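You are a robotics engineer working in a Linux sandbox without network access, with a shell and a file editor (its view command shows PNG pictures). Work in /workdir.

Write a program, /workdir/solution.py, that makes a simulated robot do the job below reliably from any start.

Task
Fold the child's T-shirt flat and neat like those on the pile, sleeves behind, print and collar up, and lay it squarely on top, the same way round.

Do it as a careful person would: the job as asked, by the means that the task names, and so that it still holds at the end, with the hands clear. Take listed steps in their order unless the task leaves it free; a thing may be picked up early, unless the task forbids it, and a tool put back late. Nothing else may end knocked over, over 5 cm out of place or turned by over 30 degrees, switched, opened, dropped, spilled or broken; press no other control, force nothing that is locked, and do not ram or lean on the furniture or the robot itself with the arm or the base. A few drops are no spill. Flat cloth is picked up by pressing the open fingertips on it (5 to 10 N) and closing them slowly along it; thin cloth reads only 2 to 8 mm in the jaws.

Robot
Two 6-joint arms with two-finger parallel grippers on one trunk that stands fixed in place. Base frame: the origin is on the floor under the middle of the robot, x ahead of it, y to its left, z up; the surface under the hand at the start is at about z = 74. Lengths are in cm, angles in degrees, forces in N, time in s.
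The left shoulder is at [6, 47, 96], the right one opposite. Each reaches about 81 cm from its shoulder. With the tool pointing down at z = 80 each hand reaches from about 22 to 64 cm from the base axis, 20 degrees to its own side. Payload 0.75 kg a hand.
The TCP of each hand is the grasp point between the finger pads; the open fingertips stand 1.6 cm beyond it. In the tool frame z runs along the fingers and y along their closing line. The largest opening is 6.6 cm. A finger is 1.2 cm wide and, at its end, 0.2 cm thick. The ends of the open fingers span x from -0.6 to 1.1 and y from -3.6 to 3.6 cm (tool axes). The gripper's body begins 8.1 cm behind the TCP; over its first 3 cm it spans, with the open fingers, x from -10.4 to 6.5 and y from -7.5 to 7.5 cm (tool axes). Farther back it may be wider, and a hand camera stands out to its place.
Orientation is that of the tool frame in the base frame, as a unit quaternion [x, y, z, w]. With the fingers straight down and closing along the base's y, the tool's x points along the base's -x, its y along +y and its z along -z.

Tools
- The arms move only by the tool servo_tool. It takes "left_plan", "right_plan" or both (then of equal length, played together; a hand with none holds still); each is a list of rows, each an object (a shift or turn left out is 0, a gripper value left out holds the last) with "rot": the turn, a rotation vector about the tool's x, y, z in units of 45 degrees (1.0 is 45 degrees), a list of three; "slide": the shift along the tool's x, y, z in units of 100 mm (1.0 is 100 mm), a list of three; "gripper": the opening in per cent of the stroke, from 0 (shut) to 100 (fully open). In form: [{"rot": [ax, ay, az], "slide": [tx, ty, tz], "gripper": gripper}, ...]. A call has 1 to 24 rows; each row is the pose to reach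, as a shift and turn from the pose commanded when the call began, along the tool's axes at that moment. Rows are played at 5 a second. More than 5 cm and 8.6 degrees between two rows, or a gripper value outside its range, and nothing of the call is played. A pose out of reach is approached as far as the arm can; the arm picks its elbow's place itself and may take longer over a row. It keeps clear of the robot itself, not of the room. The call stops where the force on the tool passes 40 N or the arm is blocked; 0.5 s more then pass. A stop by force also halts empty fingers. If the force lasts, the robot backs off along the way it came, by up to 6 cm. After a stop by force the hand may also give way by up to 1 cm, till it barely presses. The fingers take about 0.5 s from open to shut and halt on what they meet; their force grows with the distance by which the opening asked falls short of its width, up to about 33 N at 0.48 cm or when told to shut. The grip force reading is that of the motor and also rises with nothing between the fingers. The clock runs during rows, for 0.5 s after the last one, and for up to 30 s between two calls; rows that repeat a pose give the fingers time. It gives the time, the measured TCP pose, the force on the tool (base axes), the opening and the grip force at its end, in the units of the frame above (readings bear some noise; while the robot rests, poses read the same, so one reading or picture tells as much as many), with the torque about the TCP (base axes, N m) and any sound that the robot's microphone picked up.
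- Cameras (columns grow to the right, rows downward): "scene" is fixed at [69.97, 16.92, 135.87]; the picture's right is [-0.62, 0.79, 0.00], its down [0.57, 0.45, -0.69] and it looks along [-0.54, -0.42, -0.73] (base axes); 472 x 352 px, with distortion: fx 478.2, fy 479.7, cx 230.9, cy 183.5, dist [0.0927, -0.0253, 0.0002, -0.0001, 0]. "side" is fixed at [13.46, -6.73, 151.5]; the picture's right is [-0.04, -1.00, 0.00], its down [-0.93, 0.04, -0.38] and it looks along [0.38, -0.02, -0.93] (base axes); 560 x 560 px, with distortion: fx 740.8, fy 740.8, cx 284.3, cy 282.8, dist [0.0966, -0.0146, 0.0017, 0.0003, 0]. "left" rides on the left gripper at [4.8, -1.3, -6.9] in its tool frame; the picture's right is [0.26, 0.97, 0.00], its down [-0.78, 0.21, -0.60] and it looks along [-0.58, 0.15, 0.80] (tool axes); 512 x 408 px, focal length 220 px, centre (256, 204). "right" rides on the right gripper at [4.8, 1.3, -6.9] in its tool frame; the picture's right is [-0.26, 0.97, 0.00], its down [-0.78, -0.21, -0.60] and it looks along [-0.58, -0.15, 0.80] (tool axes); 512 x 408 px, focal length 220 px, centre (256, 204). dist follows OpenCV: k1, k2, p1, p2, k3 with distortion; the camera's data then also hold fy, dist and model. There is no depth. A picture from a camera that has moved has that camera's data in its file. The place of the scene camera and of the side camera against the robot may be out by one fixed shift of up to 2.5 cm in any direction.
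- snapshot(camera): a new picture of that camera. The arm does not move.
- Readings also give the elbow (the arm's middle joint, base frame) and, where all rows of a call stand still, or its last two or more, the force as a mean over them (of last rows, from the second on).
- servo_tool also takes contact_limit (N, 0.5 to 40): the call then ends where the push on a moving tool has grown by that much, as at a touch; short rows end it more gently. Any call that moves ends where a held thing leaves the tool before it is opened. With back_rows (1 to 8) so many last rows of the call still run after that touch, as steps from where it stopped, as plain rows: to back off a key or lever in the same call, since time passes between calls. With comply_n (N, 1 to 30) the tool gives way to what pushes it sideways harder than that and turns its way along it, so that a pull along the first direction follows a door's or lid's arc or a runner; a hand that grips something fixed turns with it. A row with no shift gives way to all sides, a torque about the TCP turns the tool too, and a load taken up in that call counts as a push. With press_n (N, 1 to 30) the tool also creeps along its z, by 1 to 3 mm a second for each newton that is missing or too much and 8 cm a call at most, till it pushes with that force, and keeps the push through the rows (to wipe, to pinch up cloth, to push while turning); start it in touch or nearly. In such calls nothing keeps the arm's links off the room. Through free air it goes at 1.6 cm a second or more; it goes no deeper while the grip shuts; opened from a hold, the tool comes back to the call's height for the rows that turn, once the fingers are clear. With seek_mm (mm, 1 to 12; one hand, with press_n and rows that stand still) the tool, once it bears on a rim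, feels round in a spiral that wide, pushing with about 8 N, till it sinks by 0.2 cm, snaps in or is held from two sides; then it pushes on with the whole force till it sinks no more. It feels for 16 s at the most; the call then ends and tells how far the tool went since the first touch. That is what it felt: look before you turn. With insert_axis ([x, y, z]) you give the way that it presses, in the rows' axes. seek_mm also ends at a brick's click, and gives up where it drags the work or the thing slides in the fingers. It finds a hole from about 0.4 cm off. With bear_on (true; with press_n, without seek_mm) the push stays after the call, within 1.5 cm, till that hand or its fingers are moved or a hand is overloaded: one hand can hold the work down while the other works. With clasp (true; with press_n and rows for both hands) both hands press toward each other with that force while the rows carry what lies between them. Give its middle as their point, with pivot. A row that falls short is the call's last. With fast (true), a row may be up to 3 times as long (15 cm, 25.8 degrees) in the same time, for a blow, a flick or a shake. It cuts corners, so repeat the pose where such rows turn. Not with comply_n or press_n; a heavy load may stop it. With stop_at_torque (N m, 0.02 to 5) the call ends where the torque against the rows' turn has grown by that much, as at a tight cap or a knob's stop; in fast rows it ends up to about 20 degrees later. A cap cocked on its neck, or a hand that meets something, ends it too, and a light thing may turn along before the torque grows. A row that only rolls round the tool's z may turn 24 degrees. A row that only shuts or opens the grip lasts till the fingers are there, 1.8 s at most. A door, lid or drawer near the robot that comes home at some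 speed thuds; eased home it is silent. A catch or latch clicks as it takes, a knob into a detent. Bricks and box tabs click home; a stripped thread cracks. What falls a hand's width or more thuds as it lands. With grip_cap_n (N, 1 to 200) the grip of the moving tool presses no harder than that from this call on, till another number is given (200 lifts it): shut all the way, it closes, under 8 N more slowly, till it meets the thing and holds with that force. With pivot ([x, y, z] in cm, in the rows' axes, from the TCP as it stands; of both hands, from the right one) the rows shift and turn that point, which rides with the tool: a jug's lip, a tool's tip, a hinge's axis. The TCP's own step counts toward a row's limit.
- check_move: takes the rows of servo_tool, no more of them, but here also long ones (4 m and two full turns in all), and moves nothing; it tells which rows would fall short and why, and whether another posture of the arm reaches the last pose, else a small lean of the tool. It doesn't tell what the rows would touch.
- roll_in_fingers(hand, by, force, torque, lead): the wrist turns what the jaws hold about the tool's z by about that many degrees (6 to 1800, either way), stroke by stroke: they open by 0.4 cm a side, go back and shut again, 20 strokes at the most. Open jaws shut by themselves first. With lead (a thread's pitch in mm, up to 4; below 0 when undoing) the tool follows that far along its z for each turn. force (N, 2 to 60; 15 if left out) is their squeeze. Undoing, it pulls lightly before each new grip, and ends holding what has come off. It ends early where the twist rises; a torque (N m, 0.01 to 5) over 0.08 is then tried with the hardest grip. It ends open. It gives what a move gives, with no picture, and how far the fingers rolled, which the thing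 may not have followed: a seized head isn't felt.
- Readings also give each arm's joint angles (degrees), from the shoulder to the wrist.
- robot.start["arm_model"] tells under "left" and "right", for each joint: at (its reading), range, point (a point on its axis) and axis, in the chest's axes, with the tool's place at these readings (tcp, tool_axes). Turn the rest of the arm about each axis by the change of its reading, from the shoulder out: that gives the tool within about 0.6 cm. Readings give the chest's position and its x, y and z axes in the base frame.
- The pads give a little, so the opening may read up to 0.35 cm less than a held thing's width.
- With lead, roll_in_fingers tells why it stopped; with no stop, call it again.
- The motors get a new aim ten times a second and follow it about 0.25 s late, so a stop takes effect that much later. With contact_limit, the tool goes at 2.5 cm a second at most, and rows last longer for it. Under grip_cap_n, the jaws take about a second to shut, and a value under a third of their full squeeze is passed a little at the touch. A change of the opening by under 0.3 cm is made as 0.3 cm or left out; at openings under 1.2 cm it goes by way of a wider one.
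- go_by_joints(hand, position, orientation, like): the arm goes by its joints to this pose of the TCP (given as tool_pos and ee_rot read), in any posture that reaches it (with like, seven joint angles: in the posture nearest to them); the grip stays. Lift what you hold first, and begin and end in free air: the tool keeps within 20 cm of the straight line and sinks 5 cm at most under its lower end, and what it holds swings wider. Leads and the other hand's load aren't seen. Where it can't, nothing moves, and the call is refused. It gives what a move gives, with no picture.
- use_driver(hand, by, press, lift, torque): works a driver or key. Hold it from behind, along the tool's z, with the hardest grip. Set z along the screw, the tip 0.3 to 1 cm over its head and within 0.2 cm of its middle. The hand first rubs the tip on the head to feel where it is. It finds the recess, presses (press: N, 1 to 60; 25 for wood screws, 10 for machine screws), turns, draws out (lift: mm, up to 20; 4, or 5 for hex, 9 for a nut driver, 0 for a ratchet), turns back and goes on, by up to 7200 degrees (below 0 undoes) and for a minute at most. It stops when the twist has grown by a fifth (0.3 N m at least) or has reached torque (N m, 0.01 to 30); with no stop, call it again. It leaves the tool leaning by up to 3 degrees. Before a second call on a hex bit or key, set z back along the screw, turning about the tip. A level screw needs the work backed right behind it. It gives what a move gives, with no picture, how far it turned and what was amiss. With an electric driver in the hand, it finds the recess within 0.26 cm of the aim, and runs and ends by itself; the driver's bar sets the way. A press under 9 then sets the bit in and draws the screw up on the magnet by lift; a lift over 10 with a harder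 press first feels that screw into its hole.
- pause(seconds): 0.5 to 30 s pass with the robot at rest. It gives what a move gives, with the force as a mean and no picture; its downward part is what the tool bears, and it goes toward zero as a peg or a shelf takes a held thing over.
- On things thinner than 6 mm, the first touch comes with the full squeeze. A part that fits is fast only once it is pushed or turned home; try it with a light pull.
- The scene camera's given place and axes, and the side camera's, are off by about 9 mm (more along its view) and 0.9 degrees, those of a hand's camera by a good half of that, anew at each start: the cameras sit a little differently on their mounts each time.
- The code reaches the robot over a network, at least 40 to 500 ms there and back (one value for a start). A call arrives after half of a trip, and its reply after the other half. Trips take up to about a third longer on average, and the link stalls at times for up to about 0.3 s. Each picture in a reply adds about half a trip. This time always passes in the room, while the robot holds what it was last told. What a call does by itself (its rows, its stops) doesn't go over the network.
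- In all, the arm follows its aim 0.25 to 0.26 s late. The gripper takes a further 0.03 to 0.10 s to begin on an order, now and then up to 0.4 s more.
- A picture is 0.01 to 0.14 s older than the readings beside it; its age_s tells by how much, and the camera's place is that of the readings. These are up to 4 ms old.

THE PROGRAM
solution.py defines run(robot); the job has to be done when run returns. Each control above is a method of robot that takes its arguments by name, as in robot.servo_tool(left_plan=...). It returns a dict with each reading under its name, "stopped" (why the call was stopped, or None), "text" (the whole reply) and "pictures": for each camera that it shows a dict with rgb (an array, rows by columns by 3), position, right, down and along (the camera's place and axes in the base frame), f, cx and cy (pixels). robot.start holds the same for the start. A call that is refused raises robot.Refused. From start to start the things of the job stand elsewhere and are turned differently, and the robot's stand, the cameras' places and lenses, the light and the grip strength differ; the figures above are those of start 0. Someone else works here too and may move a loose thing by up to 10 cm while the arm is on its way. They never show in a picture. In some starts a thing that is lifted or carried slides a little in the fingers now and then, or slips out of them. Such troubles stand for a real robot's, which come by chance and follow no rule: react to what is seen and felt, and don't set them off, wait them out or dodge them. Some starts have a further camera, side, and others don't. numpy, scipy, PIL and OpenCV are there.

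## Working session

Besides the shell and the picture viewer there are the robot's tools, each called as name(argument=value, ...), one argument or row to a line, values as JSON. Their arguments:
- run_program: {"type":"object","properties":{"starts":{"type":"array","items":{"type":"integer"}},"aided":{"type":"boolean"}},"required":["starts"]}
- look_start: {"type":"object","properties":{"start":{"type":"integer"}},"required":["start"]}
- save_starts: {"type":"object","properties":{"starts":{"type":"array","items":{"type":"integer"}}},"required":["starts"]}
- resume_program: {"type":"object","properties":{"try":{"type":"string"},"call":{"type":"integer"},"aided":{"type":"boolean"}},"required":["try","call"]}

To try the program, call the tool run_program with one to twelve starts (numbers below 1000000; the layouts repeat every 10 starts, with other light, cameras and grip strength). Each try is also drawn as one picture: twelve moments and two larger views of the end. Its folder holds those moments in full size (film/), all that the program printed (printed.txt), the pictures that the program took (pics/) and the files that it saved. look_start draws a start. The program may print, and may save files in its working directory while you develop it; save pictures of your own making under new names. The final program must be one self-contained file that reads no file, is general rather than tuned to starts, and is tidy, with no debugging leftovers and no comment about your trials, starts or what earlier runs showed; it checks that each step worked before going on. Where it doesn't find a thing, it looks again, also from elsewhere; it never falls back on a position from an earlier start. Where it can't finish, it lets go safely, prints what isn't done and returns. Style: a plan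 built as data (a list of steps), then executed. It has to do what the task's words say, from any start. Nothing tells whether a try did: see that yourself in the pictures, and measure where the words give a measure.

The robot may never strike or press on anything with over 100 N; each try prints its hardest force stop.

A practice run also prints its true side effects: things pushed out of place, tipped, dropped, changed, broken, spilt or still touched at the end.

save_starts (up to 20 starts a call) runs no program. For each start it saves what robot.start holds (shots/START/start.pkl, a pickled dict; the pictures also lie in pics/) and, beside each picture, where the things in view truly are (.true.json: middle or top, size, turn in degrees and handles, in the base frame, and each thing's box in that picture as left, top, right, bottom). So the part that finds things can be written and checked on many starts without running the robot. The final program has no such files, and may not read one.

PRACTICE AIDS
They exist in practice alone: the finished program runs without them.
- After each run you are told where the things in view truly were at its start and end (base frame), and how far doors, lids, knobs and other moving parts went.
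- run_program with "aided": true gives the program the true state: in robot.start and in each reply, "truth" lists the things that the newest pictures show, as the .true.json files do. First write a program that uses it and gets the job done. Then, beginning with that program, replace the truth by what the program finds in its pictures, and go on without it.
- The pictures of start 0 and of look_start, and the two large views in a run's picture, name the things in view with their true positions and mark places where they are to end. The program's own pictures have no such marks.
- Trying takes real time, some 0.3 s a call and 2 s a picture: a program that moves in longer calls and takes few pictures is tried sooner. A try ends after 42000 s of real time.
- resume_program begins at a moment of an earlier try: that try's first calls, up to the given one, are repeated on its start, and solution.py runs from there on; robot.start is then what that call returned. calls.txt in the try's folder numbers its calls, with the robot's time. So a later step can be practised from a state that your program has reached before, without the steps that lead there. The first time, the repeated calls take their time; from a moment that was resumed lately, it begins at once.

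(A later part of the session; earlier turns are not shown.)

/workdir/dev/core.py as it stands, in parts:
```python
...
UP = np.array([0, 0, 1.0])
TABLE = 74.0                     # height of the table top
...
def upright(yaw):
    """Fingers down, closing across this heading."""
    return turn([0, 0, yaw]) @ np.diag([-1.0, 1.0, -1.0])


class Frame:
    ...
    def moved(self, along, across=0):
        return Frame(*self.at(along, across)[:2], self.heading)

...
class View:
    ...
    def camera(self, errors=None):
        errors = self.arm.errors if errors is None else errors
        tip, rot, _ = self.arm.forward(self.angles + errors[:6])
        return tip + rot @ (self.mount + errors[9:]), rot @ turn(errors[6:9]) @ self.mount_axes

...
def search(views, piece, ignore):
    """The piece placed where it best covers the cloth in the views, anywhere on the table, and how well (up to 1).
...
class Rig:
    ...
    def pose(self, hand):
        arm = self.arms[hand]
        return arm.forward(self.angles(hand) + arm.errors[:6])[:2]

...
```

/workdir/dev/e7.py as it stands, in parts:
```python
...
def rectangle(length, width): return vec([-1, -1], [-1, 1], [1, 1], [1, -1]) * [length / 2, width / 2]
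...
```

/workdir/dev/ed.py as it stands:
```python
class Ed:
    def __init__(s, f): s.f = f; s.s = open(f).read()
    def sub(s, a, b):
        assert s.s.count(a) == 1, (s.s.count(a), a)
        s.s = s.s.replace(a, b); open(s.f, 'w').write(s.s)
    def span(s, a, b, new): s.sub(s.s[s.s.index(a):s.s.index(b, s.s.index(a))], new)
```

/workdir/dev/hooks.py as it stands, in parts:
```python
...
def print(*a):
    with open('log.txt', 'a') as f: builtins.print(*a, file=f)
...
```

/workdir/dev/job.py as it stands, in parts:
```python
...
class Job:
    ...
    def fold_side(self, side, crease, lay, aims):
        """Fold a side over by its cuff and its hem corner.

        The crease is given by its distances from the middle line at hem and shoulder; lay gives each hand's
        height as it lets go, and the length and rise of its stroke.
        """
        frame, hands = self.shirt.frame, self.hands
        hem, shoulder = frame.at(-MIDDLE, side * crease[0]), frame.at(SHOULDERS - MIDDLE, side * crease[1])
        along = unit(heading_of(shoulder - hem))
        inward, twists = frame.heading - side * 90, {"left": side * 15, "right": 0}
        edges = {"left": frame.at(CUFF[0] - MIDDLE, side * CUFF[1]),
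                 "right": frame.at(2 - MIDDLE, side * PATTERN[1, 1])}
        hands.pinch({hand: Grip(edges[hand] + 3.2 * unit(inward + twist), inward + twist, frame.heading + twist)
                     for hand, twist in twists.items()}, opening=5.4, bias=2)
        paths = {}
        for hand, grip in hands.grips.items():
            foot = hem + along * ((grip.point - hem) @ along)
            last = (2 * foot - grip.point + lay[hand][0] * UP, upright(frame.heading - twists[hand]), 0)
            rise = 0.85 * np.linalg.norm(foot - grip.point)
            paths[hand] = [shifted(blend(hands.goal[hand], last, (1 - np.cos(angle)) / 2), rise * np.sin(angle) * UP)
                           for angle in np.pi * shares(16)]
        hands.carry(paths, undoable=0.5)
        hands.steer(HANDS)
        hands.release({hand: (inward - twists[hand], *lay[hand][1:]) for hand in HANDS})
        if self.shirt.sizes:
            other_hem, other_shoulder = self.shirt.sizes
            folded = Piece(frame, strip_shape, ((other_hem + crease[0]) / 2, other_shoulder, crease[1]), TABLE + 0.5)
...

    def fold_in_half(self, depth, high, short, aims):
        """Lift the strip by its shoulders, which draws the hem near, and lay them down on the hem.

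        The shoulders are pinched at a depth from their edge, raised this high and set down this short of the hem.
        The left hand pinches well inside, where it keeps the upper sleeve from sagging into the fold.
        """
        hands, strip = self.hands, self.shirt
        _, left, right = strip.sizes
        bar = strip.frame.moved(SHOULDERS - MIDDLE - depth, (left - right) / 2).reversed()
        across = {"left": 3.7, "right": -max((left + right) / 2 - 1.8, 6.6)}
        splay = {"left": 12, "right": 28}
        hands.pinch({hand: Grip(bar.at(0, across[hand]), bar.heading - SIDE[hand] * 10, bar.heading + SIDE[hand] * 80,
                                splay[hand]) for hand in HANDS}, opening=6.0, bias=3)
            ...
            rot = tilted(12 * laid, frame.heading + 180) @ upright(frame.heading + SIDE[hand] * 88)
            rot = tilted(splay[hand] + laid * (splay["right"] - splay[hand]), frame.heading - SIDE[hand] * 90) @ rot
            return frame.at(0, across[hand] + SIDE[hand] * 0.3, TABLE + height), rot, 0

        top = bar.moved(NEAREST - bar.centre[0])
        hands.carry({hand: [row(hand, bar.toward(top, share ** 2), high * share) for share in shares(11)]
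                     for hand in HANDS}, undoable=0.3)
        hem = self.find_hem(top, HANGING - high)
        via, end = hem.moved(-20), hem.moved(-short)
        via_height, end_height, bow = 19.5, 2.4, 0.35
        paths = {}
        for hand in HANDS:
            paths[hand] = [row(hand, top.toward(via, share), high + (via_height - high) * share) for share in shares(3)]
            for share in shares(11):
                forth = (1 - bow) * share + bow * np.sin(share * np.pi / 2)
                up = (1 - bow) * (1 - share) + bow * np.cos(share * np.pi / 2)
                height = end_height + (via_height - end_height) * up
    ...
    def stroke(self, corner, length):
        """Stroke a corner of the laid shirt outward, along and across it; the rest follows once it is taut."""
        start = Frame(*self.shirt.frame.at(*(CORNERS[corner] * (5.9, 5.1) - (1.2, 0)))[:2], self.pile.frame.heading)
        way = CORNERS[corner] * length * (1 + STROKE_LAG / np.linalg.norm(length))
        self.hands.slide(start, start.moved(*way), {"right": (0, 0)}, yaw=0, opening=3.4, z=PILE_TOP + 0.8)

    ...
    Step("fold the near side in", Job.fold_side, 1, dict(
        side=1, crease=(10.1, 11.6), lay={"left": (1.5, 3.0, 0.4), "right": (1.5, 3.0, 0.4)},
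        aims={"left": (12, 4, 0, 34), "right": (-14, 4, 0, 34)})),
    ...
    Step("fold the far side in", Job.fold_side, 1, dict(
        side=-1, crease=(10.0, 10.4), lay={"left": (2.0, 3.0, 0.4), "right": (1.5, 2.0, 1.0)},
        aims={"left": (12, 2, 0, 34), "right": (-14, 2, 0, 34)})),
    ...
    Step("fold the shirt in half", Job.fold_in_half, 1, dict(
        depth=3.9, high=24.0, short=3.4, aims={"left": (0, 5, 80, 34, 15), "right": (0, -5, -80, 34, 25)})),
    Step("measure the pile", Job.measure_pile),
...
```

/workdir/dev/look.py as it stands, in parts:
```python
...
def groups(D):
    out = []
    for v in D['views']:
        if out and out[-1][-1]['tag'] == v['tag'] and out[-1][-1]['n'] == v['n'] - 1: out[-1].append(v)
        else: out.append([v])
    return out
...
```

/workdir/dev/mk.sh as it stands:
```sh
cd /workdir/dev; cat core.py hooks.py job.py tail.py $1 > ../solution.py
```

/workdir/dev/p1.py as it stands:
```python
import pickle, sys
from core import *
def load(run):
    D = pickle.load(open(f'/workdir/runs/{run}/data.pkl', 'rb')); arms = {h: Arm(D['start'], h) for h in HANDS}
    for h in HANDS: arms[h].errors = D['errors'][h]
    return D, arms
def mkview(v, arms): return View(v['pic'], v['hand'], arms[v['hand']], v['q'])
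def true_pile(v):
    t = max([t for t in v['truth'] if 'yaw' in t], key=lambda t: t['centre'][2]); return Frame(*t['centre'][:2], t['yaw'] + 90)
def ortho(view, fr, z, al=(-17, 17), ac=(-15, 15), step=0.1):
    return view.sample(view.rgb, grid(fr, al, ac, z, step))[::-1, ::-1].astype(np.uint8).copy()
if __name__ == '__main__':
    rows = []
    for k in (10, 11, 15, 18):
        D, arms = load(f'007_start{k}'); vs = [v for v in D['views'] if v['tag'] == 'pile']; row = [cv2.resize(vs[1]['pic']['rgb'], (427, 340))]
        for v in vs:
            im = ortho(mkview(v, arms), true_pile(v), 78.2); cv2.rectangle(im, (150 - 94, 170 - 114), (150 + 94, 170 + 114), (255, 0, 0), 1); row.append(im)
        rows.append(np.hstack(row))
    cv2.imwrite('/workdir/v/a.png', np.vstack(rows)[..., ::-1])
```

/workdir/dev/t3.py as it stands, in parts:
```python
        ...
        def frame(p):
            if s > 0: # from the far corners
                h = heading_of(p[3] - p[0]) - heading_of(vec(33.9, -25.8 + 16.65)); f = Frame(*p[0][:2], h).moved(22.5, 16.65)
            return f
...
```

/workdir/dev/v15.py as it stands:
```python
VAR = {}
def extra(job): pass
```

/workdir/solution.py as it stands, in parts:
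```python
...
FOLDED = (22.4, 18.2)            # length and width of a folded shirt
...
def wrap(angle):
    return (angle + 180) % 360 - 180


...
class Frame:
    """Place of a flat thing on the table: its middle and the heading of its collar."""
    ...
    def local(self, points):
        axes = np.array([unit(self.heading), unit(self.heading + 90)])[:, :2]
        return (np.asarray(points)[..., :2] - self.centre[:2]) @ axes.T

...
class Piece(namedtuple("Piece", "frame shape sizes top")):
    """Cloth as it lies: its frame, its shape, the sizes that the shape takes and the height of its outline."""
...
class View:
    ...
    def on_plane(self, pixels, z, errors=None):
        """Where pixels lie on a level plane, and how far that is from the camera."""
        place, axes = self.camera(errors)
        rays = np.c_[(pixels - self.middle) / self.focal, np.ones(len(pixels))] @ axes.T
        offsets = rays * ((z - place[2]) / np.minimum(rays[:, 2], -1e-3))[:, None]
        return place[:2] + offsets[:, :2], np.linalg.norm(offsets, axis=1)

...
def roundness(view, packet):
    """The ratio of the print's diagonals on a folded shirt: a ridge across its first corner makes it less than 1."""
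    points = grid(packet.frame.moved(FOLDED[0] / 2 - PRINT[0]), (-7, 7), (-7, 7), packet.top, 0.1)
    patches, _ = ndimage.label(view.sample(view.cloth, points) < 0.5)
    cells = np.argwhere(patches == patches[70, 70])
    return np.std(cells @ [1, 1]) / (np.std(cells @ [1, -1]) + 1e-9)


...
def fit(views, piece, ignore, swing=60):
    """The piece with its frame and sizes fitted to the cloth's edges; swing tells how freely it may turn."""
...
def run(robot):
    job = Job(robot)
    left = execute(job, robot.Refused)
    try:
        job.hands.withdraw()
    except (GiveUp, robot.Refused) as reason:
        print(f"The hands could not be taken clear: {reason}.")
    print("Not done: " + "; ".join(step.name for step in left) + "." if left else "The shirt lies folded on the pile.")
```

```bash
cd /workdir/runs; python3 - <<'E'
import glob, re, numpy as np
np.set_printoptions(precision=1, suppress=True, linewidth=220, sign=' ', floatmode='fixed')
A = {}
for f in sorted(glob.glob('01[34]_*/log.txt')):
    L = open(f).read().split('\n'); out = f[:-8].ljust(12)
    for tag in ('far look', 'strip look', 'half look', 'dock look', 'smooth look', 'final look'):
        p = [l for l in L if l.startswith('FIT ' + tag) and 'neck' in l]
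        if not p: continue
        l = p[0] if tag == 'smooth look' else p[-1]
        m = re.search(r'-> \((\S+), (\S+)\) h (\S+) \[([^\]]*)\].*neck \[([^\]]*)\]', l); x, y, h = map(float, m.groups()[:3]); s = np.array(m[4].split(), float); n = np.array(m[5].split(','), float)
        off = -(n[0] - x) * np.sin(np.radians(h)) + (n[1] - y) * np.cos(np.radians(h)); A.setdefault(tag, []).append([off, *s])
        out += f" | {tag[:4]} {off:4.1f} {s}"
    print(out)
for k, v in A.items():
    v = np.array([r for r in v if len(r) == len(v[-1])]); print(k, v.mean(0).round(2).tolist(), v.std(0).round(2).tolist())
E
```

```text
013_start42  | far   0.3 [ 9.3  9.6  7.9] | stri  0.2 [ 9.3  9.2  8.0] | half  1.3 [ 22.7  18.3] | dock  1.7 [ 22.3  18.5] | fina -0.0 [ 21.9  18.9]
013_start43  | far  -0.1 [ 8.7  9.3  9.6] | stri  0.5 [ 8.7  9.1  9.4] | half -0.2 [ 23.3  18.1] | dock -0.3 [ 22.8  18.5] | fina -1.2 [ 22.0  19.6]
013_start44  | far   0.1 [ 9.5  9.5  8.5] | stri  0.3 [ 9.6  8.7  8.8] | half  0.1 [ 22.9  18.7] | dock  0.6 [ 22.6  18.8] | fina -0.9 [ 21.9  20.4]
013_start46  | far   2.1 [  9.8  11.5   7.7] | stri  0.7 [ 9.9  9.6  8.9] | half -0.1 [ 22.9  19.7] | dock  0.0 [ 20.5  19.7] | fina -0.9 [ 22.3  20.1]
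013_start47  | far   1.2 [  9.1  10.5   8.5] | stri  0.4 [ 9.4  8.7  9.7] | half -1.5 [ 23.0  18.6] | dock -0.8 [ 22.5  18.2] | fina -1.1 [ 22.2  19.7]
013_start48  | far   1.1 [  9.2  10.1   9.1] | stri  0.2 [ 9.4  8.9  9.8] | half -0.4 [ 22.8  18.6] | dock -0.6 [ 22.8  18.6] | fina -0.9 [ 21.6  19.8]
013_start49  | far  -0.1 [ 9.2  9.3  8.8] | stri  0.1 [ 9.1  8.8  9.2] | half  0.2 [ 23.2  18.4] | dock -0.1 [ 23.0  18.2] | fina -1.2 [ 22.3  19.4]
013_start50 
013_start53  | far  -0.1 [ 8.8  9.9  8.6] | stri  0.6 [ 9.0  9.4  8.6] | half -0.2 [ 23.0  18.1] | dock  0.3 [ 22.5  18.1] | fina  0.1 [ 22.0  18.6]
013_start55  | far   1.2 [  9.1  10.4   8.5] | stri  0.6 [ 9.6  8.6  9.3] | half -0.7 [ 20.8  18.9] | dock -0.4 [ 22.8  18.9] | fina -1.3 [ 22.6  20.4]
013_start60  | far  -0.5 [ 8.6  9.7  8.7] | stri -0.2 [ 9.0  9.2  8.6] | half -0.1 [ 23.4  17.9] | dock  0.1 [ 22.9  17.7] | fina -0.3 [ 22.9  18.2]
013_start61  | far  -0.5 [ 9.0  9.3  9.2] | stri  0.3 [ 9.4  8.9  8.9] | half -0.1 [ 22.9  18.2] | dock -0.2 [ 22.6  19.1] | fina -1.5 [ 21.6  19.6]
014_start50  | far  -0.6 [ 9.0  9.3  9.2] | stri -0.4 [ 9.4  8.6  9.7] | half -0.3 [ 23.4  18.6] | dock -0.2 [ 23.2  17.8] | smoo -0.8 [ 22.1  19.0] | fina -0.7 [ 22.7  19.0]
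014_start52  | far   0.1 [  9.2  10.2   8.0] | stri  0.2 [ 9.4  9.4  8.2] | half  0.9 [ 22.7  18.2] | dock  1.3 [ 22.5  19.2] | smoo  0.5 [ 22.1  19.0] | fina  0.4 [ 22.3  19.2]
014_start54  | far  -0.0 [ 9.3  9.8  9.4] | stri  0.2 [ 9.3  9.5  9.4] | half  0.2 [ 22.6  18.8] | dock  0.3 [ 22.3  18.7] | smoo  0.2 [ 22.1  19.1] | fina  0.1 [ 22.3  19.0]
014_start56  | far   0.2 [ 9.5  8.9  8.6] | stri  0.0 [ 9.4  8.7  8.9] | half  0.6 [ 23.0  18.7] | dock  1.0 [ 22.2  18.5] | smoo  0.1 [ 22.7  19.1] | fina -0.0 [ 22.9  18.9]
014_start57  | far  -0.2 [ 8.9  9.4  9.2] | stri  0.1 [ 9.1  9.2  9.2] | half  0.5 [ 22.7  18.5] | dock  0.3 [ 22.4  18.8] | smoo -0.3 [ 22.2  19.1] | fina -0.3 [ 22.6  19.1]
014_start58  | far   0.4 [ 9.2  9.2  9.8] | stri  0.5 [ 9.5  8.7  9.7] | half -1.1 [ 22.9  18.7] | dock -1.0 [ 22.8  19.1] | smoo -0.9 [ 22.3  19.5]
014_start59  | far  -0.1 [ 9.1  9.3  9.6] | stri  0.3 [ 9.0  9.0  9.6] | half -0.7 [ 23.5  18.2] | dock -0.7 [ 22.9  18.5] | smoo -1.1 [ 22.2  19.8] | fina -0.7 [ 22.7  19.4]
014_start62  | far   0.1 [  9.1  10.2   8.5] | stri  0.2 [ 9.1  9.8  8.3] | half  1.0 [ 22.8  18.2] | dock  1.1 [ 22.6  18.9] | smoo  0.5 [ 21.9  19.0] | fina  0.6 [ 22.5  19.3]
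014_start63  | far   0.4 [ 9.5  9.8  7.7] | stri  0.8 [ 9.2  9.1  8.4] | half  0.3 [ 22.9  18.0] | dock  1.1 [ 22.7  18.5] | smoo  0.3 [ 22.4  19.3] | fina  0.0 [ 22.3  19.4]
014_start65  | far   1.4 [  9.4  10.6   7.0] | stri  0.4 [ 9.5  8.8  8.5] | half -0.3 [ 23.0  18.6] | dock  0.1 [ 22.6  18.7] | smoo -1.2 [ 22.2  19.2] | fina -0.4 [ 22.1  19.3]
014_start68  | far   1.0 [ 9.1  9.9  7.8] | stri  0.3 [ 9.1  8.6  8.9] | half -0.1 [ 23.1  17.9] | dock -0.0 [ 22.8  18.7] | smoo -0.9 [ 22.1  18.8] | fina -0.5 [ 22.9  18.6]
014_start71  | far  -0.4 [ 9.1  9.7  8.7] | stri  0.2 [ 9.3  9.0  9.0] | half -0.0 [ 23.0  18.5] | dock  0.2 [ 22.9  18.3] | smoo  0.0 [ 22.6  18.4] | fina  0.0 [ 22.6  18.6]
far look [0.29, 9.15, 9.8, 8.64] [0.69, 0.27, 0.56, 0.7]
strip look [0.29, 9.29, 9.03, 8.99] [0.27, 0.26, 0.33, 0.51]
half look [-0.04, 22.89, 18.46] [0.64, 0.51, 0.4]
dock look [0.17, 22.57, 18.61] [0.68, 0.5, 0.44]
final look [-0.48, 22.32, 19.3] [0.58, 0.38, 0.56]
smooth look [-0.3, 22.24, 19.11] [0.62, 0.23, 0.33]
```

```bash
cd /workdir/dev; cp core.py core_025.py; cp job.py job_025.py; python3 - <<'E'
from ed import Ed
j = Ed('job.py')
j.sub("""        The crease is given by its distances from the middle line at hem and shoulder; lay gives each hand's
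        height as it lets go, and the length and rise of its stroke.
""", """        The crease is given by its distances from the middle line at hem and shoulder; lay gives how high each
        hand lets go over the table, as felt in pinching, and the length and rise of its stroke.
""")
j.sub("""            last = (2 * foot - grip.point + lay[hand][0] * UP, upright(frame.heading - twists[hand]), 0)
""", """            height = hands.pose(hand)[0][2] - TABLE + lay[hand][0]
            last = (2 * foot - grip.point + height * UP, upright(frame.heading - twists[hand]), 0)
""")
j.sub('lay={"left": (1.5, 3.0, 0.4), "right": (1.5, 3.0, 0.4)}', 'lay={"left": (1.25, 3.0, 0.4), "right": (1.2, 3.0, 0.4)}')
j.sub('lay={"left": (2.0, 3.0, 0.4), "right": (1.5, 2.0, 1.0)}', 'lay={"left": (1.7, 3.0, 0.4), "right": (1.2, 2.0, 1.0)}')
j.sub("def fold_in_half(self, depth, high, short, aims):", "def fold_in_half(self, depth, high, short, aside, aims):")
j.sub("""        The shoulders are pinched at a depth from their edge, raised this high and set down this short of the hem.
""", """        The shoulders are pinched at a depth from their edge, raised this high and set down this short of the hem,
        and a little aside to the left, since towing draws the upper half to the right.
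""")
j.sub("hem.moved(-20), hem.moved(-short)", "hem.moved(-20, aside / 2), hem.moved(-short, aside)")
j.sub("""        depth=3.9, high=24.0, short=3.4, aims={"left": (0, 5, 80, 34, 15), "right": (0, -5, -80, 34, 25)})),""",
      """        depth=3.9, high=24.0, short=3.4, aside=0.8,
        aims={"left": (0, 5, 80, 34, 15), "right": (0, -5, -80, 34, 25)})),""")
E
sh mk.sh v15.py; for i in 0 8; do python3 fake.py $i 2>&1 | tail -1; done
```

```text
  time 179 ['The shirt lies folded on the pile.\n']
  time 178 ['The shirt lies folded on the pile.\n']
```

run_program(
  starts=[508,418,406,505,506,519,102,501,503,504,500,507],
  aided=true,
)

```text
start 508: the program ran to its end; ended at 227 s after 139 calls; force stops 0; side effects: none; picture: runs/028_start508/film.png
truly, at the start (base frame, cm): teal class t-shirt middle [48.7, 9.5, 74.2], its own corners (two of the hem, then the upper outer ends) [[22.2, -1.1, 74.2], [30.2, 31.2, 74.2], [65.9, 31.2, 74.3], [53.8, -17.8, 74.3]], the middle of its top edge [68.4, 4.6, 74.2], 100% lying open; folded class t-shirt middle [42.3, -28.4, 77.1], turned -91.0 degrees; folded class t-shirt middle [43.3, -28.3, 75.0], turned -94.0 degrees
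truly, at the end (base frame, cm): teal class t-shirt middle [40.9, -28.2, 79.3], its own corners (two of the hem, then the upper outer ends) [[49.8, -24.4, 79.2], [48.8, -33.9, 79.0], [44.3, -24.1, 79.6], [46.7, -29.2, 78.7]], the middle of its top edge [52.4, -29.3, 78.3], 30% lying open; folded class t-shirt middle [42.3, -28.5, 77.1], turned -91.0 degrees; folded class t-shirt middle [43.3, -28.2, 75.0], turned -94.0 degrees

start 418: the program ran to its end; ended at 242 s after 139 calls; force stops 0; side effects: none; picture: runs/028_start418/film.png
truly, at the start (base frame, cm): teal class t-shirt middle [48.7, 9.4, 74.2], its own corners (two of the hem, then the upper outer ends) [[22.2, -1.1, 74.2], [30.2, 31.2, 74.2], [65.9, 31.2, 74.3], [53.8, -17.8, 74.3]], the middle of its top edge [68.4, 4.6, 74.2], 100% lying open; folded class t-shirt middle [42.3, -28.5, 77.1], turned -91.0 degrees; folded class t-shirt middle [43.3, -28.3, 75.0], turned -94.0 degrees
truly, at the end (base frame, cm): teal class t-shirt middle [40.5, -28.6, 79.3], its own corners (two of the hem, then the upper outer ends) [[49.8, -25.1, 79.2], [49.4, -33.7, 79.2], [43.0, -24.0, 79.5], [45.1, -32.0, 78.7]], the middle of its top edge [51.7, -28.9, 78.3], 28% lying open; folded class t-shirt middle [42.2, -28.5, 77.1], turned -91.0 degrees; folded class t-shirt middle [43.3, -28.3, 75.0], turned -94.0 degrees

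start 406: the program ran to its end; ended at 240 s after 148 calls; force stops 0; side effects: none; picture: runs/028_start406/film.png
truly, at the start (base frame, cm): teal class t-shirt middle [46.0, -8.2, 74.2], its own corners (two of the hem, then the upper outer ends) [[23.5, -25.7, 74.2], [22.3, 7.6, 74.2], [56.6, 17.5, 74.3], [58.4, -33.0, 74.3]], the middle of its top edge [66.3, -7.4, 74.2], 100% lying open; folded class t-shirt middle [38.8, -52.4, 77.1], turned -70.0 degrees; folded class t-shirt middle [39.6, -51.4, 75.0], turned -73.0 degrees
truly, at the end (base frame, cm): teal class t-shirt middle [37.1, -53.1, 79.3], its own corners (two of the hem, then the upper outer ends) [[44.2, -45.4, 79.2], [46.1, -55.1, 79.4], [38.3, -48.6, 80.0], [42.0, -55.6, 79.3]], the middle of its top edge [47.7, -49.7, 78.3], 30% lying open; folded class t-shirt middle [38.7, -52.5, 77.1], turned -70.0 degrees; folded class t-shirt middle [39.6, -51.4, 75.0], turned -73.0 degrees

start 505: the program ran to its end; ended at 217 s after 139 calls; force stops 0; side effects: none; picture: runs/028_start505/film.png
truly, at the start (base frame, cm): teal class t-shirt middle [43.8, -12.1, 74.2], its own corners (two of the hem, then the upper outer ends) [[22.1, -30.6, 74.2], [19.4, 2.5, 74.2], [53.2, 13.9, 74.3], [57.3, -36.4, 74.3]], the middle of its top edge [64.0, -10.5, 74.2], 100% lying open; folded class t-shirt middle [51.1, -56.3, 77.1], turned -106.0 degrees
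truly, at the end (base frame, cm): teal class t-shirt middle [49.4, -55.9, 79.2], its own corners (two of the hem, then the upper outer ends) [[60.0, -53.1, 79.1], [56.2, -63.1, 79.0], [54.0, -53.7, 79.2], [53.1, -59.7, 78.9]], the middle of its top edge [59.9, -59.2, 78.3], 30% lying open; folded class t-shirt middle [52.0, -56.3, 75.0], turned -108.0 degrees

start 506: the program ran to its end; ended at 237 s after 147 calls; force stops 0; side effects: none; picture: runs/028_start506/film.png
truly, at the start (base frame, cm): teal class t-shirt middle [46.0, -8.2, 74.2], its own corners (two of the hem, then the upper outer ends) [[23.5, -25.7, 74.2], [22.3, 7.6, 74.2], [56.6, 17.5, 74.3], [58.4, -33.0, 74.3]], the middle of its top edge [66.3, -7.4, 74.2], 100% lying open; folded class t-shirt middle [38.8, -52.4, 77.1], turned -70.0 degrees; folded class t-shirt middle [39.6, -51.4, 75.0], turned -73.0 degrees
truly, at the end (base frame, cm): teal class t-shirt middle [38.2, -52.2, 79.3], its own corners (two of the hem, then the upper outer ends) [[45.8, -46.0, 79.3], [48.7, -54.9, 79.0], [38.8, -46.5, 79.5], [43.8, -52.9, 78.6]], the middle of its top edge [48.7, -47.9, 78.3], 29% lying open; folded class t-shirt middle [39.6, -51.4, 75.0], turned -73.0 degrees

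start 519: the program ran to its end; ended at 197 s after 139 calls; force stops 0; side effects: none; picture: runs/028_start519/film.png
truly, at the start (base frame, cm): teal class t-shirt middle [43.3, 3.6, 74.2], its own corners (two of the hem, then the upper outer ends) [[20.5, -13.4, 74.2], [19.9, 19.9, 74.2], [54.4, 29.0, 74.3], [55.2, -21.4, 74.3]], the middle of its top edge [63.6, 4.0, 74.2], 100% lying open; folded class t-shirt middle [39.6, -35.3, 77.1], turned -72.0 degrees; folded class t-shirt middle [40.5, -34.2, 75.0], turned -75.0 degrees
truly, at the end (base frame, cm): teal class t-shirt middle [38.7, -36.3, 79.3], its own corners (two of the hem, then the upper outer ends) [[47.0, -30.6, 79.2], [48.5, -38.5, 78.9], [39.8, -31.0, 79.5], [44.0, -36.9, 78.6]], the middle of its top edge [49.5, -33.6, 78.3], 28% lying open; folded class t-shirt middle [39.6, -35.3, 77.1], turned -72.0 degrees; folded class t-shirt middle [40.5, -34.2, 75.0], turned -75.0 degrees

start 102: the program ran to its end; ended at 226 s after 155 calls; force stops 0; side effects: none; picture: runs/028_start102/film.png
truly, at the start (base frame, cm): teal class t-shirt middle [48.4, 10.5, 74.2], its own corners (two of the hem, then the upper outer ends) [[26.3, -7.4, 74.2], [24.3, 25.8, 74.2], [58.4, 36.4, 74.3], [61.3, -14.0, 74.3]], the middle of its top edge [68.7, 11.7, 74.2], 100% lying open; folded class t-shirt middle [43.3, -32.3, 77.1], turned -106.0 degrees; folded class t-shirt middle [44.3, -32.2, 75.0], turned -109.0 degrees
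truly, at the end (base frame, cm): teal class t-shirt middle [42.4, -32.1, 79.3], its own corners (two of the hem, then the upper outer ends) [[52.4, -31.7, 79.2], [49.6, -40.0, 78.9], [47.1, -29.3, 79.5], [44.5, -35.9, 78.7]], the middle of its top edge [52.9, -35.3, 78.3], 29% lying open; folded class t-shirt middle [43.3, -32.3, 77.1], turned -107.0 degrees; folded class t-shirt middle [44.3, -32.2, 75.0], turned -109.0 degrees

start 501: the program ran to its end; ended at 237 s after 163 calls; force stops 0; side effects: none; picture: runs/028_start501/film.png
truly, at the start (base frame, cm): teal class t-shirt middle [42.3, 14.7, 74.2], its own corners (two of the hem, then the upper outer ends) [[19.4, -2.3, 74.2], [18.9, 31.0, 74.2], [53.3, 40.1, 74.2], [54.2, -10.3, 74.3]], the middle of its top edge [62.6, 15.0, 74.2], 100% lying open; folded class t-shirt middle [45.2, -32.6, 77.1], turned -118.0 degrees; folded class t-shirt middle [46.1, -32.3, 75.0], turned -121.0 degrees
truly, at the end (base frame, cm): teal class t-shirt middle [44.7, -32.5, 79.3], its own corners (two of the hem, then the upper outer ends) [[54.1, -33.7, 79.1], [50.3, -41.3, 78.9], [49.5, -30.0, 79.5], [46.3, -37.9, 79.0]], the middle of its top edge [54.7, -37.5, 78.3], 30% lying open; folded class t-shirt middle [45.2, -32.6, 77.1], turned -118.0 degrees; folded class t-shirt middle [46.1, -32.3, 75.0], turned -121.0 degrees

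start 503: the program ran to its end; ended at 224 s after 142 calls; force stops 0; side effects: none; picture: runs/028_start503/film.png
truly, at the start (base frame, cm): teal class t-shirt middle [45.1, 9.2, 74.2], its own corners (two of the hem, then the upper outer ends) [[24.0, -10.0, 74.2], [20.2, 23.1, 74.2], [53.7, 35.5, 74.3], [59.3, -14.6, 74.3]], the middle of its top edge [65.3, 11.4, 74.2], 100% lying open; folded class t-shirt middle [41.5, -40.5, 77.1], turned -104.0 degrees
truly, at the end (base frame, cm): teal class t-shirt middle [40.3, -40.4, 79.4], its own corners (two of the hem, then the upper outer ends) [[49.3, -40.8, 79.7], [47.5, -48.0, 79.0], [43.7, -37.2, 79.9], [44.0, -40.6, 78.7]], the middle of its top edge [51.2, -42.1, 78.4], 28% lying open; folded class t-shirt middle [41.5, -40.6, 77.1], turned -104.0 degrees

start 504: the program ran to its end; ended at 202 s after 139 calls; force stops 0; side effects: none; picture: runs/028_start504/film.png
truly, at the start (base frame, cm): teal class t-shirt middle [47.2, 14.1, 74.2], its own corners (two of the hem, then the upper outer ends) [[27.6, -6.6, 74.2], [21.3, 26.1, 74.2], [53.7, 41.1, 74.3], [63.2, -8.5, 74.3]], the middle of its top edge [67.1, 18.0, 74.2], 100% lying open; folded class t-shirt middle [48.2, -34.6, 77.1], turned -62.0 degrees; folded class t-shirt middle [48.8, -34.2, 75.0], turned -65.0 degrees
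truly, at the end (base frame, cm): teal class t-shirt middle [46.8, -34.9, 79.3], its own corners (two of the hem, then the upper outer ends) [[53.7, -28.1, 79.2], [56.9, -35.5, 79.2], [47.2, -29.6, 79.5], [52.3, -34.9, 78.7]], the middle of its top edge [56.5, -29.2, 78.3], 29% lying open

start 500: the program ran to its end; ended at 231 s after 148 calls; force stops 0; side effects: none; picture: runs/028_start500/film.png
truly, at the start (base frame, cm): teal class t-shirt middle [42.6, -0.9, 74.2], its own corners (two of the hem, then the upper outer ends) [[20.0, -18.2, 74.2], [19.0, 15.1, 74.2], [53.3, 24.7, 74.3], [54.8, -25.7, 74.3]], the middle of its top edge [62.9, -0.3, 74.2], 100% lying open; folded class t-shirt middle [41.9, -45.9, 77.1], turned -74.0 degrees; folded class t-shirt middle [42.8, -44.7, 75.0], turned -77.0 degrees
truly, at the end (base frame, cm): teal class t-shirt middle [40.6, -46.7, 79.2], its own corners (two of the hem, then the upper outer ends) [[47.9, -39.6, 79.1], [48.8, -49.5, 79.0], [43.3, -41.6, 79.4], [45.4, -49.6, 78.9]], the middle of its top edge [51.7, -44.2, 78.3], 30% lying open; folded class t-shirt middle [41.8, -46.0, 77.1], turned -74.0 degrees; folded class t-shirt middle [42.8, -44.7, 75.0], turned -77.0 degrees

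start 507: the program ran to its end; ended at 244 s after 142 calls; force stops 0; side effects: none; picture: runs/028_start507/film.png
truly, at the start (base frame, cm): teal class t-shirt middle [42.8, -4.3, 74.2], its own corners (two of the hem, then the upper outer ends) [[20.8, -22.5, 74.2], [18.6, 10.7, 74.2], [52.6, 21.6, 74.3], [56.0, -28.8, 74.3]], the middle of its top edge [63.0, -3.0, 74.2], 100% lying open; folded class t-shirt middle [43.7, -50.3, 77.1], turned -65.0 degrees; folded class t-shirt middle [44.4, -49.7, 75.0], turned -68.0 degrees
truly, at the end (base frame, cm): teal class t-shirt middle [42.5, -50.8, 79.3], its own corners (two of the hem, then the upper outer ends) [[49.6, -44.2, 79.7], [52.9, -51.6, 79.0], [43.7, -45.5, 80.0], [47.1, -50.9, 78.6]], the middle of its top edge [52.4, -46.0, 78.4], 29% lying open; folded class t-shirt middle [44.4, -49.7, 75.0], turned -68.0 degrees
```

```bash
cd /workdir/dev; cp clean_025.py ../solution.py; ls ../runs | grep ^028_ | tr '\n' ' '; echo; cat > r28.py <<'E'
"""usage: r28.py out prefix -> dev runs: felt heights, strip, and the final look against the true pile"""
import sys, glob, re
from p1 import *
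PILES = {0: (41.8, -45.9, -74), 1: (45.2, -32.6, -118), 2: (43.3, -32.3, -106), 3: (41.5, -40.5, -104), 4: (48.2, -34.6, -62), 5: (51.1, -56.3, -106), 6: (38.8, -52.4, -70), 7: (43.7, -50.4, -65), 8: (42.3, -28.5, -91), 9: (39.6, -35.3, -72)}
np.set_printoptions(precision=1, suppress=True, linewidth=220, sign=' ', floatmode='fixed'); ims = []; R = []
for d in sorted(glob.glob(f'/workdir/runs/{sys.argv[2]}_*')):
    run = d.split('/')[-1]; L = open(d + '/log.txt').read().split('\n'); out = run[9:]
    for tag in ('near', 'far'):
        p = [l for l in L if f'] {tag} pinch' in l and 'press' in l][-1]
        out += f' {tag} ' + ' '.join(f"{float(re.search(h + r' p=.([^]]*)', p)[1].split()[2]) - 74:4.1f}" for h in 'lr')
    for tag in ('strip look', 'half look'):
        out += ' ' + tag[:4] + re.search(r'h \S+ (\[[^]]*\]) TRUE', [l for l in L if l.startswith('FIT ' + tag)][-1])[1]
    D, arms = load(run); v = D['views'][-1]; V = mkview(v, arms); x, y, yaw = PILES[int(run[-1])]; pl = Frame(x, y, yaw + 90)
    f = fit([V], Piece(pl, printed_shape, FOLDED, 79.4), nowhere); e = pl.local(V.on_plane(V.edges, 79.0)[0]); e = e[(np.abs(e) < 16).all(1)]
    neck = pl.local(np.array([t for t in v['truth'] if 'neck' in t][0]['neck'])); top = [t for t in v['truth'] if 'neck' in t][0]['top_z']
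    a, c = np.percentile(e[:, 0], [1, 99]), np.percentile(e[:, 1], [1, 99]); R.append([np.ptp(c), neck[1] - c.mean(), top])
    print(out, '| turn', round(wrap(f.frame.heading - pl.heading), 1), 'along', a, 'across', c, 'W', round(np.ptp(c), 1), 'neck', round(neck[1] - c.mean(), 1), 'top', top, 'round', round(roundness(V, f), 2), 'strokes', sum(l.startswith('STROKE') for l in L), [l for l in L if l.startswith(('Giving', 'Trying', 'Not done'))])
    im = ortho(V, pl, 79.4, (-16, 16), (-12.8, 12.8), 0.1 / 1.5)[:480, :384].copy(); cv2.rectangle(im, (192 - 142, 240 - 172), (192 + 142, 240 + 172), (255, 0, 0), 1)
    ims.append(im[30:450].copy()); cv2.putText(ims[-1], run[4:], (3, 16), 0, 0.6, (255, 0, 0), 1)
print(np.mean(R, 0).round(2).tolist(), np.std(R, 0).round(2).tolist())
ims += [np.zeros_like(ims[0])] * (-len(ims) % 4)
cv2.imwrite(sys.argv[1], np.vstack([np.hstack(ims[i:i + 4]) for i in range(0, len(ims), 4)])[..., ::-1])
E
python3 r28.py /tmp/a.png 028
```

```text
028_start102 028_start406 028_start418 028_start500 028_start501 028_start503 028_start504 028_start505 028_start506 028_start507 028_start508 028_start519 
102 near  0.1  0.1 far  0.0  0.1 stri[9.23 8.92 8.92] half[22.7  19.42] | turn -2.3 along [-11.7  10.7] across [-10.2  10.2] W 20.4 neck -0.2 top 82.0 round 1.03 strokes 3 []
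406 near  0.3  0.3 far  0.3  0.3 stri[9.62 8.41 9.17] half[22.84 18.64] | turn 1.5 along [-12.2  10.1] across [-9.9 10.4] W 20.2 neck -0.7 top 81.3 round 0.97 strokes 2 []
418 near  0.2  0.3 far  0.2  0.3 stri[9.17 8.65 8.88] half[22.97 18.06] | turn 0.8 along [-12.6   9.9] across [-9.4  9.9] W 19.3 neck -0.5 top 81.2 round 0.96 strokes 1 []
500 near  0.3  0.5 far  0.4  0.8 stri[9.54 9.48 9.02] half[22.7  19.36] | turn 0.6 along [-11.0  10.8] across [-10.2   9.8] W 20.0 neck -0.9 top 81.3 round 0.97 strokes 2 []
501 near  0.4  0.3 far  0.5  0.3 stri[9.4  8.92 9.71] half[22.56 19.05] | turn 2.0 along [-11.2  11.1] across [-10.3  10.3] W 20.5 neck 0.2 top 81.4 round 1.02 strokes 2 []
503 near  0.4  0.3 far  0.4  0.4 stri[9.21 8.95 8.63] half[22.82 16.53] | turn 0.2 along [-11.6  10.8] across [-10.0   9.6] W 19.6 neck 1.0 top 81.7 round 0.96 strokes 1 []
504 near  0.5  0.4 far  0.8  0.5 stri[9.01 9.03 8.95] half[22.96 18.05] | turn 0.6 along [-11.9  10.6] across [-9.5 10.6] W 20.1 neck 0.3 top 81.5 round 0.96 strokes 1 []
505 near  0.4  0.4 far  0.4  0.4 stri[9.46 9.22 9.65] half[22.79 18.9 ] | turn 0.7 along [-12.4  10.1] across [-9.9 11.1] W 21.0 neck -1.0 top 81.4 round 0.97 strokes 1 []
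506 near  0.2 -0.1 far  0.3  0.0 stri[9.36 8.33 8.83] half[22.98 18.13] | turn 1.4 along [-10.9  12.0] across [-9.9 10.6] W 20.5 neck 0.5 top 81.5 round 0.98 strokes 2 []
507 near  0.4  0.4 far  0.5  0.7 stri[9.44 9.25 8.86] half[22.89 17.94] | turn 2.3 along [-11.4  11.1] across [-9.0 10.4] W 19.4 neck -0.4 top 81.6 round 0.98 strokes 1 []
508 near  0.2  0.3 far  0.2  0.4 stri[9.63 8.4  9.  ] half[23.4  18.38] | turn -1.9 along [-11.8  10.5] across [-9.8 10.3] W 20.1 neck -0.9 top 81.4 round 0.94 strokes 2 []
519 near  0.2  0.5 far  0.2  0.6 stri[9.22 8.82 8.71] half[22.96 18.13] | turn -1.1 along [-11.6  10.2] across [-10.2   9.4] W 19.5 neck -1.0 top 81.7 round 0.93 strokes 1 []
[20.07, -0.29, 81.5] [0.5, 0.64, 0.21]
```

View /tmp/a.png

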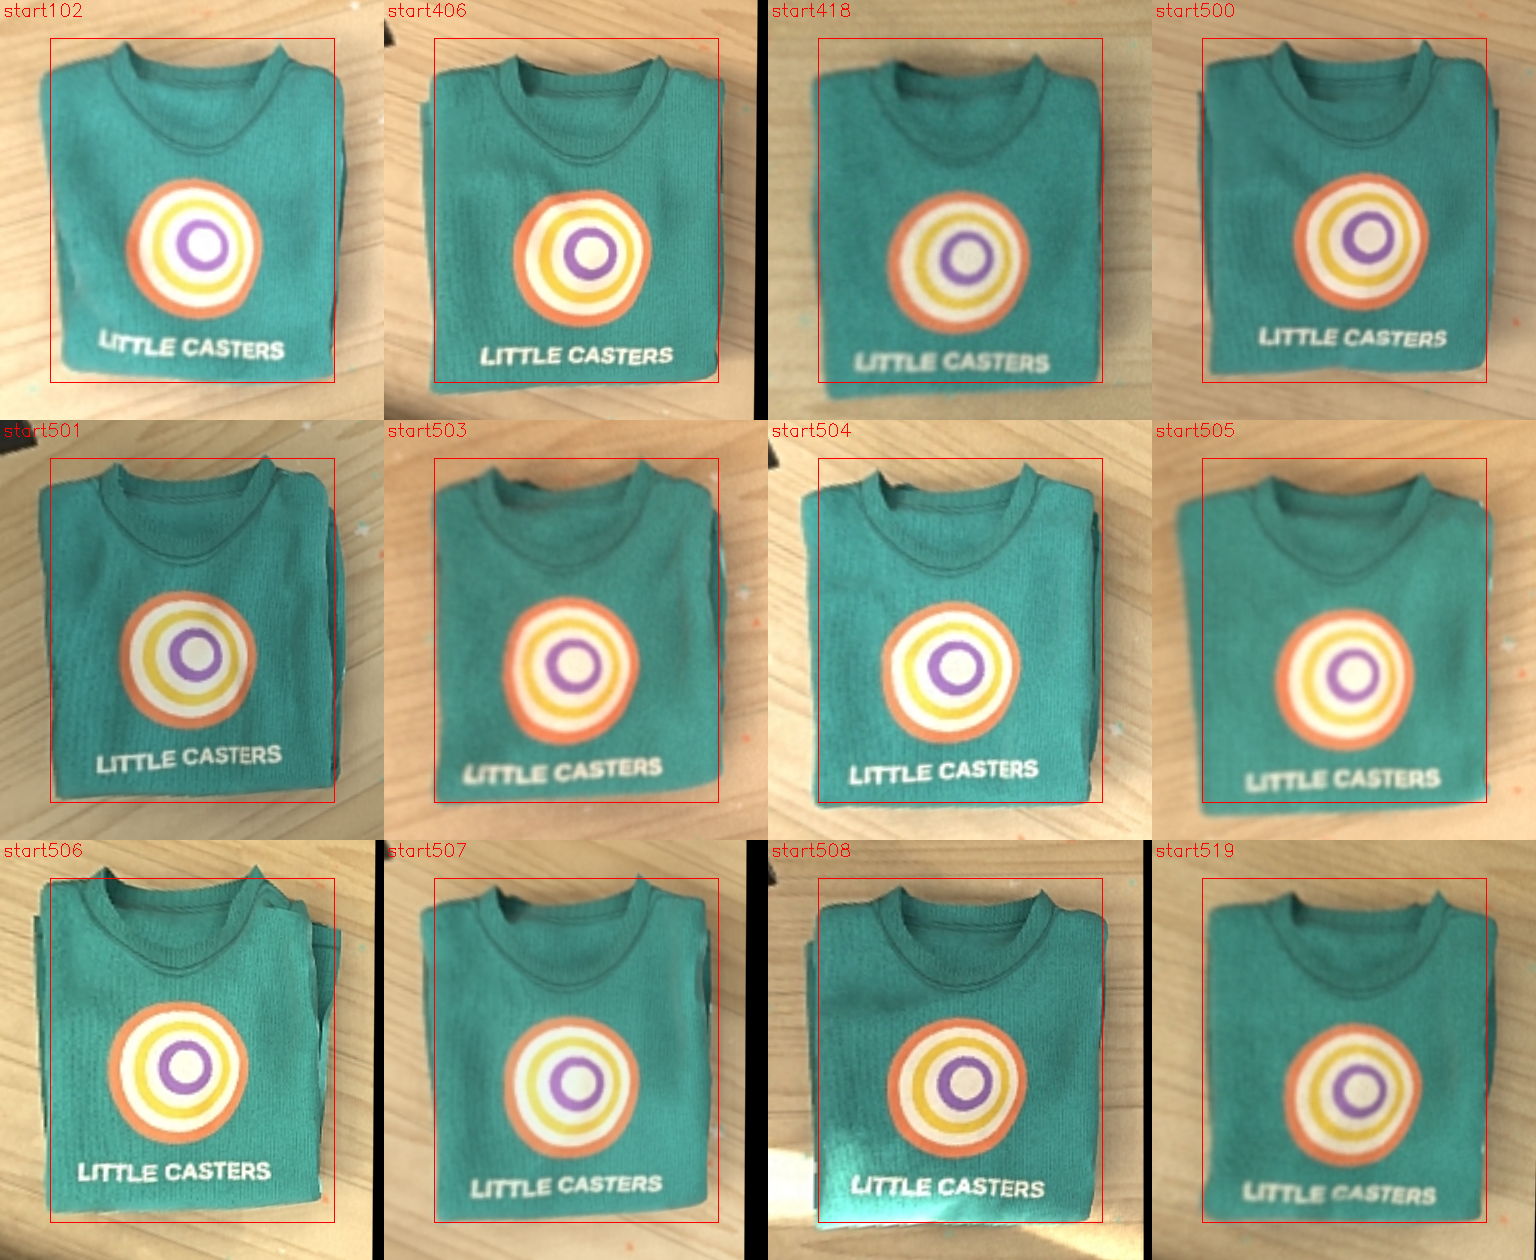

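```bash
cd /workdir/dev; cat > bx.py <<'E'
import sys, glob
from p1 import *
R = []
for d in sorted(glob.glob(f'/workdir/runs/{sys.argv[1]}_*')):
    run = d.split('/')[-1]; D, arms = load(run); v = D['views'][-1]; V = mkview(v, arms)
    t = [t for t in v['truth'] if 'neck' in t][0]; l, n = ndimage.label(V.cloth); k = 1 + np.argmax(ndimage.sum(V.cloth, l, range(1, n + 1))); ys, xs = np.where(l == k)
    mine = np.array([xs.min(), ys.min(), xs.max() + 1, ys.max() + 1]); s = (V.camera()[0][2] - 79) / V.focal
    print(run[9:], t['box'], mine.tolist(), ((mine - t['box']) * [-1, -1, 1, 1] * s).round(2).tolist()); R.append((mine - t['box']) * [-1, -1, 1, 1] * s)
print(np.median(R, 0).round(2).tolist())
E
python3 bx.py 028
```

```text
Traceback (most recent call last):
  File "/workdir/dev/bx.py", line 8, in <module>
    print(run[9:], t['box'], mine.tolist(), ((mine - t['box']) * [-1, -1, 1, 1] * s).round(2).tolist()); R.append((mine - t['box']) * [-1, -1, 1, 1] * s)
                   ~^^^^^^^
KeyError: 'box'
```

```bash
cd /workdir/dev; ls ../runs/028_start505/pics | tail -5; python3 - <<'E'
from p1 import *
D, arms = load('028_start505'); print(D['views'][-1]['truth']); print(D['views'][-1]['pic'].keys())
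E
```

```text
160_right.png
163_right.json
163_right.png
164_right.json
164_right.png
[{'name': 'teal class t-shirt', 'centre': [49.4, -55.9, 79.2], 'corners': [[37.6, -62.7, 79.0], [55.8, -68.3, 78.7], [61.7, -48.7, 80.2], [41.8, -44.2, 79.6]], 'top_z': 81.4, 'own_corners': [[60.0, -53.1, 79.1], [56.2, -63.1, 79.0], [54.0, -53.7, 79.2], [53.1, -59.7, 78.9]], 'lies_open': 0.3, 'neck': [59.9, -59.2, 78.3]}, {'name': 'folded class t-shirt', 'centre': [50.9, -57.0, 77.1], 'size': [18.9, 22.9, 2.1], 'yaw': -104.0, 'tilt': 0, 'foot_top_z': [76.1, 78.2]}]
dict_keys(['position', 'right', 'down', 'along', 'f', 'cx', 'cy', 'age_s', 'rgb'])
```

```bash
cd /workdir/dev; cat > bx.py <<'E'
"""true corners of the laid shirt in the true pile's frame"""
import sys, glob
from p1 import *
np.set_printoptions(precision=1, suppress=True, linewidth=220, sign=' ', floatmode='fixed')
PILES = {0: (41.8, -45.9, -74), 1: (45.2, -32.6, -118), 2: (43.3, -32.3, -106), 3: (41.5, -40.5, -104), 4: (48.2, -34.6, -62), 5: (51.1, -56.3, -106), 6: (38.8, -52.4, -70), 7: (43.7, -50.4, -65), 8: (42.3, -28.5, -91), 9: (39.6, -35.3, -72)}
R = []
for d in sorted(glob.glob(f'/workdir/runs/{sys.argv[1]}_*')):
    run = d.split('/')[-1]; D, arms = load(run); v = D['views'][-1]; x, y, yaw = PILES[int(run[-1])]; pl = Frame(x, y, yaw + 90)
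    t = [t for t in v['truth'] if 'neck' in t][0]; c = pl.local(np.array(t['corners'])); c = np.array([c[np.argmax(c @ k)] for k in ([-1, -1], [-1, 1], [1, -1], [1, 1])])
    print(run[9:], c.ravel(), 'spine', round(c[1, 1] - c[0, 1], 1), 'collar', round(c[3, 1] - c[2, 1], 1), 'ext', round(np.ptp(c[:, 1]), 1), [(q['centre'], q['yaw']) for q in v['truth'] if 'yaw' in q][:1]); R.append([c[1, 1] - c[0, 1], c[3, 1] - c[2, 1], np.ptp(c[:, 1])])
print(np.mean(R, 0), np.std(R, 0))
E
python3 bx.py 028
```

```text
102 [-10.9  -9.3 -10.7   8.4   8.7  -9.7   8.9  10.3] spine 17.6 collar 19.9 ext 19.9 [([43.3, -32.3, 77.1], -107.0)]
406 [-11.3  -9.2 -12.1   9.1   8.7  -9.9   7.2  11.0] spine 18.3 collar 20.9 ext 20.9 [([38.7, -52.5, 77.1], -70.0)]
418 [-11.4  -9.2 -12.3   8.3   8.9  -8.7   8.5   9.1] spine 17.5 collar 17.8 ext 18.3 [([42.2, -28.5, 77.1], -91.0)]
500 [-11.2  -9.2 -11.1   9.1   9.1  -9.8   8.0   9.9] spine 18.3 collar 19.6 ext 19.6 [([41.8, -46.0, 77.1], -74.0)]
501 [-10.1  -9.7 -10.8   8.9  10.2  -8.7   9.5   9.8] spine 18.5 collar 18.5 ext 19.5 [([45.2, -32.6, 77.1], -118.0)]
503 [ -9.8  -9.5 -11.3   8.7   9.2  -8.9   8.8   9.2] spine 18.3 collar 18.1 ext 18.8 []
504 [-11.1  -8.6 -11.3   9.0   9.5  -8.8   8.7  10.0] spine 17.5 collar 18.8 ext 18.8 [([48.2, -34.7, 77.1], -62.0)]
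505 [-11.2  -9.9 -12.3   9.1   7.8 -10.2   8.1  10.2] spine 18.9 collar 20.5 ext 20.5 [([50.9, -57.0, 77.1], -104.0)]
506 [-10.1  -8.7 -10.8   9.2   8.0 -10.1  10.3   9.2] spine 17.8 collar 19.3 ext 19.3 [([39.6, -51.4, 75.0], -73.0)]
507 [-10.8  -8.9 -11.6   8.5   9.3  -9.0   8.0  10.1] spine 17.4 collar 19.0 ext 19.0 []
508 [-11.4  -8.6 -11.4   8.9   9.0  -9.8   7.4  10.9] spine 17.5 collar 20.8 ext 20.8 [([42.3, -28.5, 77.1], -91.0)]
519 [-11.2  -9.3 -11.1   8.0   8.6 -10.5   9.4   8.3] spine 17.3 collar 18.8 ext 18.8 [([39.6, -35.3, 77.1], -72.0)]
[ 17.9  19.3  19.5] [ 0.5  1.0  0.8]
```

```bash
cd /workdir/dev; python3 - <<'E'
from ed import Ed
j = Ed('job.py')
j.sub("crease=(10.1, 11.6)", "crease=(9.8, 11.6)")
j.sub("crease=(10.0, 10.4)", "crease=(9.7, 10.4)")
E
sh mk.sh v15.py; for i in 0 1 2 3 4 5 6 7 8 9; do python3 fake.py $i 2>&1 | tail -1; done; cat core.py job.py > ../solution.py; cp ../solution.py clean_029.py; awk 'length > 120' ../solution.py
```

```text
  time 179 ['The shirt lies folded on the pile.\n']
  time 180 ['The shirt lies folded on the pile.\n']
  time 178 ['The shirt lies folded on the pile.\n']
  time 178 ['The shirt lies folded on the pile.\n']
  time 178 ['The shirt lies folded on the pile.\n']
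  time 181 ['The shirt lies folded on the pile.\n']
  time 181 ['The shirt lies folded on the pile.\n']
  time 180 ['The shirt lies folded on the pile.\n']
  time 178 ['The shirt lies folded on the pile.\n']
  time 179 ['The shirt lies folded on the pile.\n']
```

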